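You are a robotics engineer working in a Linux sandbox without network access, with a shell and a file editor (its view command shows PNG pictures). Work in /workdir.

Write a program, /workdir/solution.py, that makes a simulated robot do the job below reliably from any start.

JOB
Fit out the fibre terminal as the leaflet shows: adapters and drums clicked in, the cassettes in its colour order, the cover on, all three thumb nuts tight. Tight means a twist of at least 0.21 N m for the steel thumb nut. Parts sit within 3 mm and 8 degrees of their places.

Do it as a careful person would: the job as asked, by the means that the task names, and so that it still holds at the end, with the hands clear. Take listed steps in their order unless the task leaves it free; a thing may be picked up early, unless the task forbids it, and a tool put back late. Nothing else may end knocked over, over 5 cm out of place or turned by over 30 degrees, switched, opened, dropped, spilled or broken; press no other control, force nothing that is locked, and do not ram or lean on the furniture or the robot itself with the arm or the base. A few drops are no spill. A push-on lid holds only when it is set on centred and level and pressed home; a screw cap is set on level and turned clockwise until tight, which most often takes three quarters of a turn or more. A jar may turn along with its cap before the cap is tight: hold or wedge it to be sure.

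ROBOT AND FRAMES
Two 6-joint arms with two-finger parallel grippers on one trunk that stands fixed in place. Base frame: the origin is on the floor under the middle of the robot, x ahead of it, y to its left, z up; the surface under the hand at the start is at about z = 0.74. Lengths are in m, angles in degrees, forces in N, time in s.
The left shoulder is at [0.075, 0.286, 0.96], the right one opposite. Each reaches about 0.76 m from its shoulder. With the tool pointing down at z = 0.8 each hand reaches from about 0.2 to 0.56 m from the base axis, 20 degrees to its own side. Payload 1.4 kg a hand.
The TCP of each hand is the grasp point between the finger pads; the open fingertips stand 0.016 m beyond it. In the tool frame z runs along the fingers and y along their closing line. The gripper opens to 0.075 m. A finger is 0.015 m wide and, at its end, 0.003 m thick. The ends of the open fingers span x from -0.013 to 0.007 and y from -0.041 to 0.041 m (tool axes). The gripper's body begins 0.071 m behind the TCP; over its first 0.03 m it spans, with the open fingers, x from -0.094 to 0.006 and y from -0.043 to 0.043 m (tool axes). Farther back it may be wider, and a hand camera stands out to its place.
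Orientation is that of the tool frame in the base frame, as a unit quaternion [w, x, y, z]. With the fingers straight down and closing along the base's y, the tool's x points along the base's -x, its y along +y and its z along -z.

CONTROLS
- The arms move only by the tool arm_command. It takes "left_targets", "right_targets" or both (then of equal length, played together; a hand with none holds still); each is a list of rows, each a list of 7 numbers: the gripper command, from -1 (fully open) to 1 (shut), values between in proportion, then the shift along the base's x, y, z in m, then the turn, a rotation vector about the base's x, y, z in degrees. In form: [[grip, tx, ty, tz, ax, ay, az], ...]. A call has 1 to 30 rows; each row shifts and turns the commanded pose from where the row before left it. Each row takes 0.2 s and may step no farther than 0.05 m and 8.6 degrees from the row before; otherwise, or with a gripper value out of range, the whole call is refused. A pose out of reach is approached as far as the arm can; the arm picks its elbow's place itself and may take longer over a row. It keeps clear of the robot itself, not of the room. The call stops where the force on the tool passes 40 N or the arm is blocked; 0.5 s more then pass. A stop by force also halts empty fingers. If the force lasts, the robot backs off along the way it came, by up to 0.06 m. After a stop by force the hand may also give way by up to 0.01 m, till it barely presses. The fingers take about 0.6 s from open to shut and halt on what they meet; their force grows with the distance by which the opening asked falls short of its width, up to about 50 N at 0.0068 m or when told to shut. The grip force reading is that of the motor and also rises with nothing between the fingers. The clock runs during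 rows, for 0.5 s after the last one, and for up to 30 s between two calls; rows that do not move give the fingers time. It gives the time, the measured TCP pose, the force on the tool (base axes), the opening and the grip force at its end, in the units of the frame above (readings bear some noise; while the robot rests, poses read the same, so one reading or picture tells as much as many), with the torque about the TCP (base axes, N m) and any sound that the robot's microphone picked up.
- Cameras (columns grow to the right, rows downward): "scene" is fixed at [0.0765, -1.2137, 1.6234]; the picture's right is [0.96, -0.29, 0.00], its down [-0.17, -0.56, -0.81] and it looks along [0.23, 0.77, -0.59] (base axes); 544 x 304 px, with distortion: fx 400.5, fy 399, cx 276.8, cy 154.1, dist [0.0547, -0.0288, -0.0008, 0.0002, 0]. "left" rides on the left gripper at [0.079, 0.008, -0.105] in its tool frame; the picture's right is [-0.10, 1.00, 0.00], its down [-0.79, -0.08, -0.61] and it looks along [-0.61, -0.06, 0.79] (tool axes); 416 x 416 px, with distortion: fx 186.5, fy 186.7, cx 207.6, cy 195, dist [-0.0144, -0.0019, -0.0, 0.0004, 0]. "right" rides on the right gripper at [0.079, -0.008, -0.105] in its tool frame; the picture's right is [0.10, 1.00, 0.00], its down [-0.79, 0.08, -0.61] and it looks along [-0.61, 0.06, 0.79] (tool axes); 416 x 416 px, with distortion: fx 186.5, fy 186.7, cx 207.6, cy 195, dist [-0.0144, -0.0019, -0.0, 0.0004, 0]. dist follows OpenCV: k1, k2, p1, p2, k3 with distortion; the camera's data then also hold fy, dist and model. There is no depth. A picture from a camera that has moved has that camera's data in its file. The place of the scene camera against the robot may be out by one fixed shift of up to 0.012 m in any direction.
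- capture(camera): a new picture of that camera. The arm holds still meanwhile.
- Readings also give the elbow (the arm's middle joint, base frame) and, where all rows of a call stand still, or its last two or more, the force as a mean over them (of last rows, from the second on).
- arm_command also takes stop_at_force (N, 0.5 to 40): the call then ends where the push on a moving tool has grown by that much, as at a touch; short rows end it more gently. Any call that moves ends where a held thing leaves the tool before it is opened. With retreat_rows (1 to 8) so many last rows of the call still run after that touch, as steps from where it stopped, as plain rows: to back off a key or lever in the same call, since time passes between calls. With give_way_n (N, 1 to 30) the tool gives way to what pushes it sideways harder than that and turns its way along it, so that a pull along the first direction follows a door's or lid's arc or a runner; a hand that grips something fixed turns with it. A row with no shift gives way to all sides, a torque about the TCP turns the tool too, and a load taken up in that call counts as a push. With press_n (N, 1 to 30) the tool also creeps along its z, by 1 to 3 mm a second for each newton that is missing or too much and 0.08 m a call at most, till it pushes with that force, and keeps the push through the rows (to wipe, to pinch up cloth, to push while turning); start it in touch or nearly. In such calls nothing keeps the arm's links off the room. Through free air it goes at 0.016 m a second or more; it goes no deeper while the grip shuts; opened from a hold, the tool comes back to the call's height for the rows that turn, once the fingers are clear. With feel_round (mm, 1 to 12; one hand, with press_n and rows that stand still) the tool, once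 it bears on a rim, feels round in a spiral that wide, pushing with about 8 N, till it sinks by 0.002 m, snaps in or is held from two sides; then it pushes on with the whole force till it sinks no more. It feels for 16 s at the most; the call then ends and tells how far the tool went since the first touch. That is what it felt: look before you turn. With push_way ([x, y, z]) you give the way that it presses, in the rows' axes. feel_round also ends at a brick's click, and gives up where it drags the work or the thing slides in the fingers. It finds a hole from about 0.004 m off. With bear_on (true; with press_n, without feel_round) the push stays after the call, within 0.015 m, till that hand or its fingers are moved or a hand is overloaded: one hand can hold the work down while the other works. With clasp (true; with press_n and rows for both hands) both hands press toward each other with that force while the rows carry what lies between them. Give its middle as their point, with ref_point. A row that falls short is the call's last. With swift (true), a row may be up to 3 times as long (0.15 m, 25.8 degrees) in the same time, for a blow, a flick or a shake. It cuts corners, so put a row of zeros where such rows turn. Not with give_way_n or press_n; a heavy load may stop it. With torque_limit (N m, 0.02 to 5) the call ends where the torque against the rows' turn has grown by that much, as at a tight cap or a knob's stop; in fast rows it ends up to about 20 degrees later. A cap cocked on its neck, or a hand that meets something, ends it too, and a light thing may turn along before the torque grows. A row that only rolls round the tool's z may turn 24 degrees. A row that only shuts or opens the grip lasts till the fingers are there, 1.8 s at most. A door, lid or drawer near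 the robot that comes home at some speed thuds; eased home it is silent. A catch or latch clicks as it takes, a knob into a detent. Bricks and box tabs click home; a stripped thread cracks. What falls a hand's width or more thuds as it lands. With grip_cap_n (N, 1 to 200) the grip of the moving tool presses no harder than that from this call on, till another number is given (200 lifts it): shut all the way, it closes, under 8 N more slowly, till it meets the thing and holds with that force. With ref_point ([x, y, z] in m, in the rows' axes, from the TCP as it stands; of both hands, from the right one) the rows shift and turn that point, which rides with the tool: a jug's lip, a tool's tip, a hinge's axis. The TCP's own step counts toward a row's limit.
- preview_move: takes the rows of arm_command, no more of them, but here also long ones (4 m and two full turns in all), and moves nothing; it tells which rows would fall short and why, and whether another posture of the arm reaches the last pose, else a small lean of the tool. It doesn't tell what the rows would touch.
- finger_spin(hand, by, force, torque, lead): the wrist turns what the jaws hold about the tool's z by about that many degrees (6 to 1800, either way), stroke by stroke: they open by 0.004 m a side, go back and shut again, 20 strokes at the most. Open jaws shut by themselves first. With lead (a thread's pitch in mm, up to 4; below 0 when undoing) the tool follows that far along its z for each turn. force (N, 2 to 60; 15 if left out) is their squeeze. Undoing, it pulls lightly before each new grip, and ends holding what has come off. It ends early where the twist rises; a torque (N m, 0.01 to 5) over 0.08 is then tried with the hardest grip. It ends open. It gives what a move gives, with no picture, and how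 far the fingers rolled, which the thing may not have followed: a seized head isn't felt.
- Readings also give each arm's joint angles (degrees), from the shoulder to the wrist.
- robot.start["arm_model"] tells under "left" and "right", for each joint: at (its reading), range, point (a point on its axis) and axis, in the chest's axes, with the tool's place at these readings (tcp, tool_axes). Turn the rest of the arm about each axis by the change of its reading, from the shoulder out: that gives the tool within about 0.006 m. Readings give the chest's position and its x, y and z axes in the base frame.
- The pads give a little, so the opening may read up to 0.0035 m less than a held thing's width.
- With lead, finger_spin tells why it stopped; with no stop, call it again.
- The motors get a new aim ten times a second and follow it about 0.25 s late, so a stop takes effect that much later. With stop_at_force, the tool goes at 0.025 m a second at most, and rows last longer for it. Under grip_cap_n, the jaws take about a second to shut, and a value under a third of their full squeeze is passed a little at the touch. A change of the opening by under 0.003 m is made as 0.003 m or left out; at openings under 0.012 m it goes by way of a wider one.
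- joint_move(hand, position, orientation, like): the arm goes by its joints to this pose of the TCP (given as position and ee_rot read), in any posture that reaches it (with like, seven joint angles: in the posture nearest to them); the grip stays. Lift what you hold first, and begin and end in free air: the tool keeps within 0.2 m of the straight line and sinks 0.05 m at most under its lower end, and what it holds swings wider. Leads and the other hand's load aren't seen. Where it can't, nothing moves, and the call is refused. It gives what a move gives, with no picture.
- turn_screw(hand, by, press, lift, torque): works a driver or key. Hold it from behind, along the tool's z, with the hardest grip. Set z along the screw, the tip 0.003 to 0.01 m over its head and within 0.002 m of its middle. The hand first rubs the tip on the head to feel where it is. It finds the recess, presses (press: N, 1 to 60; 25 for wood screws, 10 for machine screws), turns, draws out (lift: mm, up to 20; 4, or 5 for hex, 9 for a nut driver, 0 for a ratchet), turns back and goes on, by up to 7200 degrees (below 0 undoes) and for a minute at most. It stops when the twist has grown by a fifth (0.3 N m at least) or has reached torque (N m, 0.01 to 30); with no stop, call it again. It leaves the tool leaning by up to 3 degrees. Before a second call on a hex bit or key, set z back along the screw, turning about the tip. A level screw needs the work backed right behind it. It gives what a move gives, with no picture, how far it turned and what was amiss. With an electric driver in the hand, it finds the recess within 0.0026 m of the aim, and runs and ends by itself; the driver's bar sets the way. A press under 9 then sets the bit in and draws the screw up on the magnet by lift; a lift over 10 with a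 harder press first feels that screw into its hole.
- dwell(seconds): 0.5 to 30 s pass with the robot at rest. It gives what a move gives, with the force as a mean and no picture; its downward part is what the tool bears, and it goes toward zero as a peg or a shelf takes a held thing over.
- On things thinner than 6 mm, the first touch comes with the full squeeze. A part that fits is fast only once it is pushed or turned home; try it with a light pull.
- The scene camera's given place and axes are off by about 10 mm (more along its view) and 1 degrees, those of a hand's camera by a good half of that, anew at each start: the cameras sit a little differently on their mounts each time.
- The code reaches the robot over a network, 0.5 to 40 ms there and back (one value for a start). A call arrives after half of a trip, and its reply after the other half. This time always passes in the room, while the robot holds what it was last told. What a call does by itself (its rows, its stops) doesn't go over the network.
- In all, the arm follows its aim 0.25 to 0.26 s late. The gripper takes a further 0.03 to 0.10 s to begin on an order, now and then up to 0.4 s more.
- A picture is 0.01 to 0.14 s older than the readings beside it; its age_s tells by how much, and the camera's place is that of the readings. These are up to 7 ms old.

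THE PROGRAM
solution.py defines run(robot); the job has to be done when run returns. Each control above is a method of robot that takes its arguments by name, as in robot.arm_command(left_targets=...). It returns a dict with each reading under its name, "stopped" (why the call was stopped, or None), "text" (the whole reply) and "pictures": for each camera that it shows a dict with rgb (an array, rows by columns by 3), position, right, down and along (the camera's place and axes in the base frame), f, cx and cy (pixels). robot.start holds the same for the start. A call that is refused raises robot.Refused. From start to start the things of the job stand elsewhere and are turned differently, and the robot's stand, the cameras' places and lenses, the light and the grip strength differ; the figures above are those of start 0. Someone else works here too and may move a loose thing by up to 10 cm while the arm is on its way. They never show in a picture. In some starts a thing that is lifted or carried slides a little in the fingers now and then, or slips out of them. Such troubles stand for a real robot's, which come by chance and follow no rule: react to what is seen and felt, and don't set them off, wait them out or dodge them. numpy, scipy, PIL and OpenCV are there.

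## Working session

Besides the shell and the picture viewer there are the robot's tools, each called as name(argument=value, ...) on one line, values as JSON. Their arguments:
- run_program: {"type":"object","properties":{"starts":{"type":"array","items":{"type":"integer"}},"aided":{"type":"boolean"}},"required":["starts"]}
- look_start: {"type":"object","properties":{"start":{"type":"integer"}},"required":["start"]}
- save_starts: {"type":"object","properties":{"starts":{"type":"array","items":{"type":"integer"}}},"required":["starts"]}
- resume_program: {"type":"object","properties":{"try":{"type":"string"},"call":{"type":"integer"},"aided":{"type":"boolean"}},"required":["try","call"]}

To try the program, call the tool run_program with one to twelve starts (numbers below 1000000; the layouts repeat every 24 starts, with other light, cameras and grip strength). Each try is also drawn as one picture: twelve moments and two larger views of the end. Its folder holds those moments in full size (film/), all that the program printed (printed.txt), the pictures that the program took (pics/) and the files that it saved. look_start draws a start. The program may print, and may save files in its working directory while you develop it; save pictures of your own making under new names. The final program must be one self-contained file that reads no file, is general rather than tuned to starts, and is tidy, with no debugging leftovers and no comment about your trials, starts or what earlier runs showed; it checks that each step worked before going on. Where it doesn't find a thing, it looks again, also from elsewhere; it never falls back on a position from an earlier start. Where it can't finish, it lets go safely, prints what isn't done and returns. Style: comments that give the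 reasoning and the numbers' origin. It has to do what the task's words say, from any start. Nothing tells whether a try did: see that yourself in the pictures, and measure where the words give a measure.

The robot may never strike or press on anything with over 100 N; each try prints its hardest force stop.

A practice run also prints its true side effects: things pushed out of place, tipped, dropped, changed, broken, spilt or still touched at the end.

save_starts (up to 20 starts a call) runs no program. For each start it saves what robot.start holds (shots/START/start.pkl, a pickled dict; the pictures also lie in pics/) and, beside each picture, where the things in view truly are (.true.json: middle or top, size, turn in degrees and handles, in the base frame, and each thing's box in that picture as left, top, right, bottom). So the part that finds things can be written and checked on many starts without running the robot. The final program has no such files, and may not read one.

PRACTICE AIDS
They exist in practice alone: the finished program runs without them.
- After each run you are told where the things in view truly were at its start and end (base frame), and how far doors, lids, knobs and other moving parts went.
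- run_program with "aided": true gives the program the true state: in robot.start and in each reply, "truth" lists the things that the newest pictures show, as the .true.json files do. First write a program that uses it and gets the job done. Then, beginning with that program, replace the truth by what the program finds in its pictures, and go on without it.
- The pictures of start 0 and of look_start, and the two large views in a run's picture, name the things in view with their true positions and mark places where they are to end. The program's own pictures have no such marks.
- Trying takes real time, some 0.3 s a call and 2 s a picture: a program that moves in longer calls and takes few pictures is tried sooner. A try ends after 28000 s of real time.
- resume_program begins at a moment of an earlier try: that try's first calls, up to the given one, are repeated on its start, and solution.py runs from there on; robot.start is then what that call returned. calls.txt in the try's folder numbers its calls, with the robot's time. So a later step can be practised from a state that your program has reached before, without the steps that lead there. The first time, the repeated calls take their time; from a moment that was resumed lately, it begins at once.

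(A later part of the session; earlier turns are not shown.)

```bash
cd /workdir; grep -v -E "fit_arms|stock|\] housing" runs/016_start192/log.txt | cut -c1-190 | tail -60
```

```text
[106s c87 p39] still moving [0.4 1.5 0.9]
[124s c101 p45] table [ 213 -707  853  490] strip [294  37  88   0   0] leaflet [ 753 -206  -88    0    0]
[124s c101 p45] PLAN fit cover right 8 2.93 0.53
[161s c104 p46] still moving [-2.2 -1.1  0. ]
[162s c106 p47] still moving [-2.2 -0.9  0.2]
[164s c108 p48] still moving [-2.2 -0.8  0.2]
[165s c110 p49] still moving [-2.2 -0.8  0.1]
[166s c111 p49] refind cover [ 2.  -0.5  0.   0.   0.   0.5] 0.86
[172s c114 p50] still moving [-2.  -0.8  0.6]
[173s c116 p51] still moving [-2.  -0.9  0.7]
[174s c118 p52] still moving [-2.  -0.9  0.6]
[175s c120 p53] still moving [-2.1 -0.8  0.7]
[176s c121 p53] refind cover [ 0.3  0.1  0.   0.   0.  -0.5] 0.82
[182s c126 p53] took cover error -1.5 13.9 [ 0.   0.  -0.2  0.   0.1  0. ]
[183s c128 p54] still moving [-3.3  0.4 -0.6]
[184s c130 p55] still moving [-2.4 -0.5  0.3]
[185s c132 p56] still moving [-2.4 -0.5  0.3]
[186s c134 p57] still moving [-2.4 -0.5  0.3]
[187s c135 p57] grip 13.9 [ 1.3 -0.3  0.3 -0.2 -0.4 -0.1] 0.69 free [ 2.1 -0.3  0.4 -0.2 -1.8 -0.4] 0.67
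[194s c137 p58] still moving [-0.7  2.3  0.4]
[195s c139 p59] still moving [-0.6  2.2  0.3]
[196s c141 p60] still moving [-0.6  2.2  0.4]
[197s c143 p61] still moving [-0.6  2.2  0.4]
[198s c144 p61] grip 13.9 [ 0.2 -0.  -0.   0.2 -0.3  0.2] 0.72 free [ 0.2 -0.1 -0.1  0.2 -0.3  0.2] 0.72
[201s c148 p62] still moving [-0.3  2.1  0.8]
[203s c150 p63] still moving [-0.5  2.4 -0. ]
[204s c152 p64] still moving [-0.5  2.4  0.1]
[205s c154 p65] still moving [-0.5  2.4  0.1]
[206s c155 p65] grip 13.9 [ 0.   0.   0.   0.1 -0.1  0.1] 0.73 free [ 0.   0.   0.1  0.1 -0.1  0.1] 0.73
[209s c157 p65] landed [-0.6  2.3  1.4  0.6  0.1  0.1] depth 11.2
[209s c158 p66] still moving [-0.7  1.9  0.2]
[210s c160 p67] still moving [-0.4  2.4  0.3]
[211s c162 p68] still moving [-0.3  2.5  0.3]
[212s c164 p69] still moving [-0.3  2.5  0.3]
[213s c165 p69] grip 13.9 [ 0.  -0.  -0.1  0.  -0.   0. ] 0.73 free [ 0.  -0.1 -0.1  0.  -0.   0. ] 0.73
[213s c165 p69] inside [ 0.1  0.8  0.9 -0.3  0.1 -0.1]
[216s c167 p69] push 14 [-0.7  1.4 -1.6] [ 2.2  0.  10.8] 
[219s c171 p70] still moving [-0.7  2.2  0.4]
[220s c173 p71] still moving [-0.6  2.2  0.3]
[221s c175 p72] still moving [-0.6  2.2  0.4]
[222s c177 p73] still moving [-0.5  2.1  0.3]
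[223s c178 p73] INSPECT cover [-0.1 -0.   0.2 -0.1  0.1  0. ] 0.82
[223s c178 p73] PLAN fit right cover nut right 8 0.0 2.44
[229s c180 p74] refind thumb nut [-4.2 -0.7  0.   0.   0.   0. ] 0.84
[231s c182 p75] still moving [-1.  -1.1  0.2]
[232s c184 p76] refind thumb nut [-0.8  0.4  0.   0.   0.   0. ] 0.74
[239s c191 p76] took thumb nut error 1.39 26.7 [ 0.   0.   1.2  0.  -0.   0. ]
[240s c193 p77] grip 26.7 [ 0.2 -0.1 -0.   0.   1.4 -0. ] 0.96 free [ 0.6 -0.1 -0.6  0.   1.8 -0. ] 0.95
[240s c193 p77] stroke [210.   0.] 105.0 8
[244s c195 p78] grip 26.7 [-0.3 -0.  -0.  -0.  -1.2 -0. ] 0.89 free [  7.7   0.1 -14.5  -0.1  12.3   0. ] 0.56
[248s c200 p79] grip 26.7 [-0.1  0.  -0.  -0.   0.1 -0. ] 0.86 free [ 1.5  0.1 -1.4 -0.1 -0.9  0. ] 0.87
[251s c202 p79] landed [-1.1  0.   5.3  0.2  0.3 -0.1] depth 7.6
[258s c204 p79] turned [-1.3 -0.5  4.9 -0.2 -0.1  0.7]
[258s c206 p80] still moving [-2.1 -1.5  0.5]
[260s c208 p81] still moving [-2.3 -0.8  0.5]
[261s c210 p82] still moving [-2.2 -0.9  0.4]
[262s c212 p83] still moving [-2.3 -0.8  0.4]
[263s c213 p83] grip 26.4 [-0.5  0.  -0.  -0.   1.9 -0. ] 0.91 free [ 0.2  0.  -0.6 -0.   1.9  0. ] 0.92
[263s c213 p83] pulled [-1.7 -0.2  6.8  0.2  1.6  0.4] [-1.5 -0.2 -4.4] [6.4 0.8 6.1]
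[267s c216 p83] cpu 56.41 wall 594.8
```

```bash
cd /workdir; wc -l src/*; cat dev/x5.py; cat build
```

```text
   193 src/a_base.py
   103 src/b_shapes.py
   233 src/c_parts.py
   312 src/d_vision.py
   232 src/e_arm.py
   356 src/f_bench.py
   466 src/g_hands.py
   492 src/h_plan.py
  2387 total
from lib import *; import lib,os
N=int(os.getcwd().split('start')[-1].split('/')[0]) if 'start' in os.getcwd() else 0
PART={**dict.fromkeys([144,147,148,152],slice(0,2)),**dict.fromkeys([149,158,159,162],slice(7,9)),**dict.fromkeys([168,171,172,163,192],slice(9,11))}
CAP=230; cnt=[0]
def nut(job,seat,grip,surround,turn,start,tight):
    arm,hold=grip.arm,grip.hold; pose=raised(hold.pose,2); DEV('TEST',seat.name,tight)
    if not tight: return
    cnt[0]+=1; surround(start); arm.jaws(SHUT,grip_cap_n=200); h=lambda: yaw_of(inverse(job.place_of(seat,start))@arm.tool@inverse(pose))
    for tw in [0,100,200,200,300,300,400,400,0]+[500,500,650,650,800,800,1000,1000,1300,1300,0]*(N%2 and cnt[0]==1):
        t=job.place_of(seat,start+h())@pose; arm.goal=t; a=arm.aim_for(t,(0,0,0),-tw); arm.play([a,a])
        DEV('twist',tw,round(h()/DEG,2),'moment',arm.moment[2],'w',arm.wrench[[0,1,2,5]])
    arm.jaws(hold.width+12)
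def hook(job):
    if N in PART: job.steps=job.steps[PART[N]]
    adv=job.advance
    def advance(s):
        if DEV.clock>CAP: raise KeyboardInterrupt
        adv(s)
    job.advance=advance; job.finish=lambda: None
def run(robot):
    DEV.hook=hook; DEV.nut=nut; lib.print=lambda *a: None
    try: lib.run(robot)
    except KeyboardInterrupt: DEV.save()
    print([s.name for s in sum(DEV.J.open_steps(),[])])
#!/bin/bash
# dev/lib.py: all parts with the debug lines; final.py: without them
cd /workdir; (echo "import sys; sys.path.insert(0,'/workdir/dev'); from devtools import DEV"; cat src/[a-z]_*.py) > dev/lib.py
cat src/[a-z]_*.py | grep -v '#dbg' > final.py
```

```bash
cd /workdir; cat src/a_base* src/e_arm*
```

```text
"""Fit out the fibre terminal in the order of its leaflet.

The arms are soft and their readings are several degrees off, so every part is
measured with a hand camera against the fingers and against the housing, by
fitting the edges of a small solid model. The last millimetre is left to the
arm's own give. Where a seat or a part is out of comfortable reach, the
housing or the part is first slid or passed to a better place.

Lengths are in mm and angles in radians unless a name or a table says degrees.
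Axes are those of the robot's base, with z counted from the table top.
"""
import contextlib
import itertools
import time
from collections import Counter, defaultdict, namedtuple

import cv2
import numpy as np
from scipy.optimize import least_squares
from scipy.sparse import csgraph, csr_matrix
from scipy.spatial.transform import Rotation

TABLE = np.array([0.0, 0.0, 740.0])  # the table top in the base frame
DEG = np.pi / 180
UP = np.array([0.0, 0.0, 1.0])


class Trouble(Exception):
    """A step did not work out; the caller may look again and retry."""


class Stopped(Trouble):
    """The robot has ended a move early."""


# ---------------------------------------------------------------- geometry

def rot(axis, angle):
    """Turn about x, y or z (0, 1, 2); angle may be an array."""
    angle = np.asarray(angle, float)
    i, j = (axis + 1) % 3, (axis + 2) % 3
    R = np.zeros(angle.shape + (3, 3))
    R[..., axis, axis] = 1
    R[..., i, i] = R[..., j, j] = np.cos(angle)
    R[..., j, i] = np.sin(angle)
    R[..., i, j] = -np.sin(angle)
    return R


def rot_by(vector):
    return cv2.Rodrigues(np.asarray(vector, float))[0]


def rot_vector(R):
    return Rotation.from_matrix(R).as_rotvec()


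def frame(p=(0, 0, 0), R=np.eye(3)):
    """Pose matrix, or a stack of them."""
    p = np.asarray(p, float)
    T = np.zeros(np.broadcast_shapes(p.shape[:-1], R.shape[:-2]) + (4, 4))
    T[..., :3, :3], T[..., :3, 3], T[..., 3, 3] = R, p, 1
    return T


def flat(x, y, yaw=0.0, z=0.0):
    """Pose of an upright thing."""
    return frame(np.stack(np.broadcast_arrays(x, y, z), -1), rot(2, yaw))


def yaw_of(T):
    return np.arctan2(T[..., 1, 0], T[..., 0, 0])


def levelled(T, z=0.0):
    return flat(T[0, 3], T[1, 3], yaw_of(T), z)


def inverse(T):
    R = np.swapaxes(T[..., :3, :3], -1, -2)
    return frame(-(R @ T[..., :3, 3:])[..., 0], R)


def apply(T, points):
    """Carry points by a pose, or a list of points by each of many poses."""
    shift = T[:3, 3] if T.ndim == 2 else T[..., None, :3, 3]
    return np.asarray(points) @ np.swapaxes(T[..., :3, :3], -1, -2) + shift


def moved(T, shift):
    return frame(T[..., :3, 3] + shift, T[..., :3, :3])


def raised(T, height):
    return moved(T, height * UP)


def nudged(T, step):
    """T after a shift and a turn (six numbers) in its own axes."""
    return T @ frame(step[:3], rot_by(step[3:]))


def step_to(A, B):
    """The step for which nudged(A, step) is B."""
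    D = inverse(A) @ B
    return np.r_[D[:3, 3], rot_vector(D[:3, :3])]


def between(A, B, share):
    return nudged(A, share * step_to(A, B))


def apart(A, B):
    """Distance of two poses in plan view."""
    return np.hypot(A[..., 0, 3] - B[..., 0, 3], A[..., 1, 3] - B[..., 1, 3])


def wrapped(angle, period=2 * np.pi):
    return (angle + period / 2) % period - period / 2


def span(half, step):
    n = int(round(half / step))
    return np.arange(-n, n + 1) * step


def mesh(*axes):
    return [a.ravel() for a in np.meshgrid(*axes, indexing="ij")]


def around(pose, shifts, turns):
    """The pose shifted along x and y and turned about its vertical, in all combinations."""
    x, y, yaw = mesh(shifts, shifts, np.multiply(turns, DEG))
    return moved(flat(x, y, yaw) @ frame(R=pose[:3, :3]), pose[:3, 3])


def circle(count):
    """Level unit vectors all round."""
    return rot(2, np.arange(count) * 2 * np.pi / count)[..., 0]


# -------------------------------------------------------------- kinematics

# Link offsets and ranges of robot.start["arm_model"], restated with all joints
# at zero when the arm points straight up and with the right arm's senses.
SHOULDERS = {"left": np.array([60.0, 300, 220]), "right": np.array([60.0, -300, 220])}
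AXES = (2, 1, 1, 1, 0, 2)
LINKS = np.array([[0, 0, 0], [20, 0, 0], [0, 0, 264], [-60, 0, 245], [0, 0, 74], [0, 0, 0]])
WRIST_TO_TCP = np.array([44, 0, 166.3])
UPPER_ARM, FOREARM, STRAIGHT_ELBOW = 264, np.hypot(60, 245), np.arctan2(60, 245)
RANGES = np.array([[-148, 148], [-88, 118], [2, 175], [-88, 88], [-88, 88], [-118, 118]]) * DEG


def forward(shoulder, q):
    """Tool pose at joint angles q, and its Jacobian (shift rows, then turn rows)."""
    R, p, axes, pivots = np.eye(3), shoulder, [], []
    for angle, axis, link in zip(q, AXES, LINKS):
        p = p + R @ link
        axes.append(R[:, axis])
        pivots.append(p)
        R = R @ rot(axis, angle)
    p = p + R @ WRIST_TO_TCP
    return frame(p, R), np.vstack([np.cross(axes, p - np.array(pivots)).T, np.transpose(axes)])


def backward(shoulder, T, least_bend=0.0):
    """Joint angles (elbow up) for tool poses, and by how much the arm is too short.

    Out of reach, the wrist stays on the line from the shoulder to its place.
    """
    R = T[..., :3, :3]
    wrist = T[..., :3, 3] - R @ WRIST_TO_TCP - shoulder
    swing = np.arctan2(wrist[..., 1], wrist[..., 0])
    M = rot(2, -swing) @ R
    pitch = np.arctan2(M[..., 0, 2], M[..., 2, 2]) % (2 * np.pi)
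    out = np.hypot(wrist[..., 0], wrist[..., 1]) - LINKS[1, 0] - LINKS[4, 2] * np.sin(pitch)
    up = wrist[..., 2] - LINKS[4, 2] * np.cos(pitch)
    cosine = (out ** 2 + up ** 2 - UPPER_ARM ** 2 - FOREARM ** 2) / (2 * UPPER_ARM * FOREARM)
    bend = np.maximum(np.arccos(np.clip(cosine, -1, 1)), least_bend)
    lift = np.arctan2(out, up) - np.arctan2(FOREARM * np.sin(bend), UPPER_ARM + FOREARM * np.cos(bend))
    elbow = bend + STRAIGHT_ELBOW
    q = np.stack([swing, lift, elbow, pitch - lift - elbow, -np.arcsin(np.clip(M[..., 1, 2], -1, 1)),
                  np.arctan2(M[..., 1, 0], M[..., 1, 1])], -1)
    return q, np.hypot(out, up) - UPPER_ARM - FOREARM


def pointing(yaw, tilt, roll=0.0):
    """Tool axes with the fingers down, then tipped by tilt towards the heading yaw.

    Without roll the jaws close level and across that heading, and the camera is
    on the side that the fingers point away from.
    """
    return rot(2, yaw) @ rot(1, -np.asarray(tilt)) @ rot(2, roll) @ np.diag([-1.0, 1, -1])


# -------------------------------------------------------------------- arms

STIFFNESS = np.array([80, 80, 80, 10, 10, 10]) * 1e3  # N mm a radian, from pressing on the table
LEAST_BEND = 22 * DEG  # with a straighter elbow the arm follows its rows late and badly
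MOST_BEND = 143 * DEG  # beyond it the wrist meets the arm's own base
WIDEST = 75.0
SHUT = 0.0
# The robot stops short of its own beam, a box with this far corner. Spheres (x, y, z in
# tool axes, radius) give the poses that preview_move refuses for that, to within 10 mm.
BEAM = np.array([145, 412, 103])
SPHERES = np.array([(91, 0, -121, 33), (-45, 0, -150, 68), (-11, 25, -31, 57), (-11, -25, -31, 57),
                    (-79, 50, -53, 34), (-79, -50, -53, 34)])


class Arm:
    """One arm. Its true joint angles are the readings plus offsets that calibration finds."""

    def __init__(self, robot, name):
        self.robot, self.name, self.shoulder = robot, name, SHOULDERS[name]
        self.side = np.sign(self.shoulder[1])
        self.offsets = np.zeros(6)
        self.read(robot.start)
        picture = robot.start["pictures"][name]
        axes = Rotation.from_matrix(np.transpose([picture[k] for k in ("right", "down", "along")]))
        self.lean = np.zeros(3)
        self.bracket = inverse(self.tool) @ frame(np.multiply(picture["position"], 1e3) - TABLE, axes.as_matrix())
        self.eye = self.bracket[:3, 3]  # where the robot takes the camera to be
        self.aim, self.goal, self.asked = self.q, self.tool, WIDEST
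        self.trim = np.zeros(3)  # shift of the aim that makes up for friction and sag
        self.weight = 0.0  # of what is held, in N
        self.thing = self.hold = self.grip = None  # what is held, how, and its pose in the tool's axes
        self.heard = ""
        self.table_colour = np.log(TABLE_COLOUR)  # as this camera last saw it
        self.in_step = True  # whether the robot's commanded pose is known to be self.aim

    def read(self, reply):
        """Take in the readings. The position has the finest steps, so it is trusted most."""
        w, x, y, z = reply[self.name + "_ee_rot"]
        angles = np.delete(reply[self.name + "_joint angles"], 2) - [0, 0, 0, 0, 90, 0]
        angles = angles * DEG * [-self.side, 1, 1, 1, -self.side, -self.side]
        position = np.multiply(reply[self.name + "_position"], 1e3) - TABLE
        pose, J = forward(self.shoulder, angles)
        turn = rot_vector(Rotation.from_quat([x, y, z, w]).as_matrix() @ pose[:3, :3].T)
        scale = np.r_[[1 / 0.1] * 3, [1 / 0.0006] * 3]  # rounding of the readings: mm, radians
        A, b = J * scale[:, None], np.r_[position - pose[:3, 3], turn] * scale
        self.q = angles + np.linalg.solve(A.T @ A + np.eye(6) / 0.0006 ** 2, A.T @ b)
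        self.opening = reply[self.name + "_grip_width"] * 1e3
        self.force = np.array(reply[self.name + "_contact_force"], float)
        self.moment = np.array(reply[self.name + "_moment"], float)  #dbg

    def true_pose(self, q):
        return forward(self.shoulder, q + self.offsets)[0]

    @property
    def mount(self):
        """The camera's pose in the tool's axes; a lean about the fingertips keeps them where they are seen."""
        return nudged(TIP, np.r_[0, 0, 0, self.lean]) @ inverse(TIP) @ self.bracket

    @property
    def tool(self):
        return self.true_pose(self.q)

    @property
    def load(self):
        """The pose of what is held."""
        return self.tool @ self.grip

    @property
    def wrench(self):
        """Force (N) and torque (N mm) of the tool, from how far the joints trail their aim."""
        J = forward(self.shoulder, self.q + self.offsets)[1]
        return np.linalg.solve(J.T, STIFFNESS * (self.aim - self.q))

    def leeway(self, poses):
        """How far (mm) these poses lie inside the arm's working range.

        The range ends where the elbow is nearly straight or sharply bent, at the beam, in
        front of the other arm, and 3 degrees before each stop; there a degree counts as 3 mm.
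        """
        q, short = backward(self.shoulder, poses)
        read = q - self.offsets
        stops = np.minimum(read - RANGES[:, 0], RANGES[:, 1] - read).min(-1) - 3 * DEG
        stops = np.minimum(stops, MOST_BEND - read[..., 2])
        slack = (UPPER_ARM + FOREARM) * (1 - np.cos((LEAST_BEND + self.offsets[2]) / 2))
        centres = apply(poses, SPHERES[:, :3])
        centres[..., 1] = abs(centres[..., 1])
        beam = (np.linalg.norm(np.maximum(centres - BEAM, 0), axis=-1) - SPHERES[:, 3]).min(-1) - 10
        return np.min([3 * stops / DEG, -short - slack, beam, poses[..., 1, 3] * self.side + 240], 0)

    def aim_for(self, pose, push=(0, 0, 0), twist=0.0):
        """The reading to ask for so that the tool comes to the pose and pushes with
        that force and that twist (N mm) about the vertical."""
        q = backward(self.shoulder, moved(pose, self.trim), LEAST_BEND + self.offsets[2] - 3 * DEG)[0]
        wrench = np.r_[np.add(push, self.weight * UP), 0, 0, twist]
        aim = q - self.offsets + forward(self.shoulder, q)[1].T @ wrench / STIFFNESS
        return np.clip(aim, RANGES[:, 0] + DEG, RANGES[:, 1] - DEG)

    def take_in(self, reply):
        self.read(reply)
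        self.heard += " ".join(line for line in reply["text"].splitlines() if line.startswith("heard"))
        if reply["stopped"]:
            self.fall_out(reply["stopped"])

    def fall_out(self, why):
        self.aim, self.goal, self.trim, self.in_step = self.q, self.tool, np.zeros(3), False
        raise Stopped(f"the {self.name} arm: {why}")

    def check_arrival(self, within):
        """Rows that the robot cuts short are not reported, so the pose is checked."""
        if np.linalg.norm((self.goal - self.tool)[:3, 3]) > within:
            self.fall_out("it did not get to its place")

    def play(self, aims, opening=None, stride=45, **options):
        """Go through the aims by the joints, in rows of at most stride mm, 8 degrees, and 11 at a joint."""
        self.asked = self.asked if opening is None else min(opening, WIDEST)
        rows, last = [], forward(self.shoulder, self.aim)[0]
        for aim in aims:
            for count in itertools.count(int(abs(aim - self.aim).max() / (11 * DEG)) + 1):
                poses = [last] + [forward(self.shoulder, q)[0] for q in np.linspace(self.aim, aim, count + 1)[1:]]
                steps = np.array([np.r_[b[:3, 3] - a[:3, 3], rot_vector(b[:3, :3] @ a[:3, :3].T) / DEG]
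                                  for a, b in zip(poses, poses[1:])])
                if (np.linalg.norm(steps.reshape(-1, 2, 3), axis=2) <= [stride, 8.2]).all():
                    break
            rows += [[1 - 2 * self.asked / WIDEST, *(s[:3] / 1e3), *s[3:]] for s in steps]
            self.aim, last = aim, poses[-1]
        for i in range(0, len(rows), 30):
            targets = {self.name + "_targets": np.array(rows[i:i + 30]).tolist()}
            self.take_in(self.robot.arm_command(**targets, **options))

    def line(self, goal, down=0.0, **options):
        """Move in a straight line, ending with a downward push of so many N."""
        step = step_to(self.goal, goal)
        count = int(max(np.linalg.norm(step[:3]) / 25, np.linalg.norm(step[3:]) / (7 * DEG))) + 1
        shares = np.arange(1, count + 1) / count
        aims = [self.aim_for(between(self.goal, goal, s), -down * UP * (s == 1)) for s in shares]
        self.goal = goal
        self.play(aims, **options)

    def touch(self, goal, down=3.0):
        """Come down onto something at 25 mm a second; four times that may strike with 40 N."""
        self.line(goal, down, stride=5)

    def cross(self, goal, height, fence, opening=None):
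        """Go straight up, across by the joints, and straight down to the goal. On the way
        across, the hand and its load stay above the height and short of x = fence."""
        bulk = hand_points(WIDEST, self.mount)
        if self.thing:
            bulk = np.vstack([bulk, apply(self.grip, self.thing.kind.corners)])

        def column(pose):
            rise = max(height - apply(pose, bulk)[:, 2].min(), 0)
            return [raised(pose, z) for z in np.linspace(0, rise, int(np.ceil(rise / 35)) + 1)]

        up, down = column(self.goal), column(goal)[::-1]
        if not self.in_step:
            self.play([self.aim_for(pose) for pose in up])
            self.fall_in()
            up = up[-1:]
        a, b = (backward(self.shoulder, pose, LEAST_BEND)[0] for pose in (up[-1], down[0]))
        count = int(max(apart(up[-1], down[0]) / 80, abs(b - a).max() / (25 * DEG))) + 1
        across = [column(forward(self.shoulder, q)[0])[-1] for q in np.linspace(a, b, count + 1)[1:-1]]
        across = [moved(pose, [min(fence - apply(pose, bulk)[:, 0].max(), 0), 0, 0]) for pose in across]
        self.goal, self.trim = goal, np.zeros(3)
        self.play([self.aim_for(pose) for pose in up[1:] + across + down + [goal]], opening)
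        self.check_arrival(30)

    def fall_in(self):
        """A stop leaves the commanded pose unknown; a joint move to the present aim sets it anew."""
        pose = forward(self.shoulder, self.aim)[0]
        x, y, z, w = Rotation.from_matrix(pose[:3, :3]).as_quat()
        position = ((pose[:3, 3] + TABLE) / 1e3).tolist()
        with contextlib.suppress(self.robot.Refused):  # then it is tried again on the next way
            self.take_in(self.robot.joint_move(hand=self.name, position=position, orientation=[w, x, y, z]))
            self.in_step = True

    def settle(self, goal, within=(1.0, 1.0, 2.0), tries=4, **options):
        """Move to a pose in free air and correct the aim till the readings agree with it."""
        for _ in range(tries):
            self.line(goal, **options)
            miss = goal[:3, 3] - self.tool[:3, 3]
            if (abs(miss) < within).all():
                break
            self.trim = self.trim + 0.7 * np.clip(miss, -8, 8)
        self.check_arrival(14)

    def jaws(self, opening, **options):
        self.play([self.aim], opening, **options)

    def look(self, clutter):
        """A picture may be 0.14 s older than its readings, so it only counts with the arm at rest."""
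        time.sleep(0.2)
        for _ in range(4):
            picture = self.robot.capture(camera=self.name)["pictures"][self.name]
            shot = Shot(picture, self, clutter)
            DEV.shot(shot)  #dbg
            drift = apply(forward(self.shoulder, self.q)[0], self.eye) + TABLE - np.multiply(picture["position"], 1e3)
            if np.linalg.norm(drift) < 1.5:
                break
            DEV('still moving', drift)  #dbg
            self.read(self.robot.dwell(seconds=0.5))
        return shot

    def find_fingers(self, shots):
        """Set the camera's place on its mount by the outlines of the open fingers.

        It may be 20 mm off, mostly along the view. The fingers are darker than
        nearly anything behind them, so only clear edges count.
        """
        def outline(opening):
            corners = [(FINGER_OUTLINE + [0, opening / 2, 0]) * [1, side, 1] for side in (-1, 1)]
            return Shape(lines=[pair for c in corners for pair in zip(c, c[1:])], spacing=1)

        views = [(shot, outline(shot.opening)) for shot in shots]
        shifts = np.transpose(mesh(span(9, 1), span(9, 1), span(22, 2))) @ self.mount[:3, :3].T
        scores = 0
        for shot, shape in views[:4]:
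            shot.refresh()
            shot.fingers[:] = False
            scores = scores + shot.scan(shape, shot.tool @ frame(shifts), most=60)
        shift = shifts[scores.argmax()]
        for radius in (3, 2, 1.5, 1.5):
            found = []
            for shot, shape in views:
                off, weight, J = shot.measure(shot.tool @ frame(shift), *shape.edges(self.mount[:3, 3]), radius)
                found.append(np.c_[J[:, :3], off, weight ** 2 / (1 + (off / (0.3 * radius)) ** 2)])
            J, off, weight = np.split(np.vstack(found), [3, 4], axis=1)
            shift = shift + np.linalg.solve(J.T @ (J * weight) + 0.01 * np.eye(3), J.T @ (weight * off)).ravel()
        self.bracket = moved(self.bracket, -shift)
        for shot in shots:
            shot.refresh()
```

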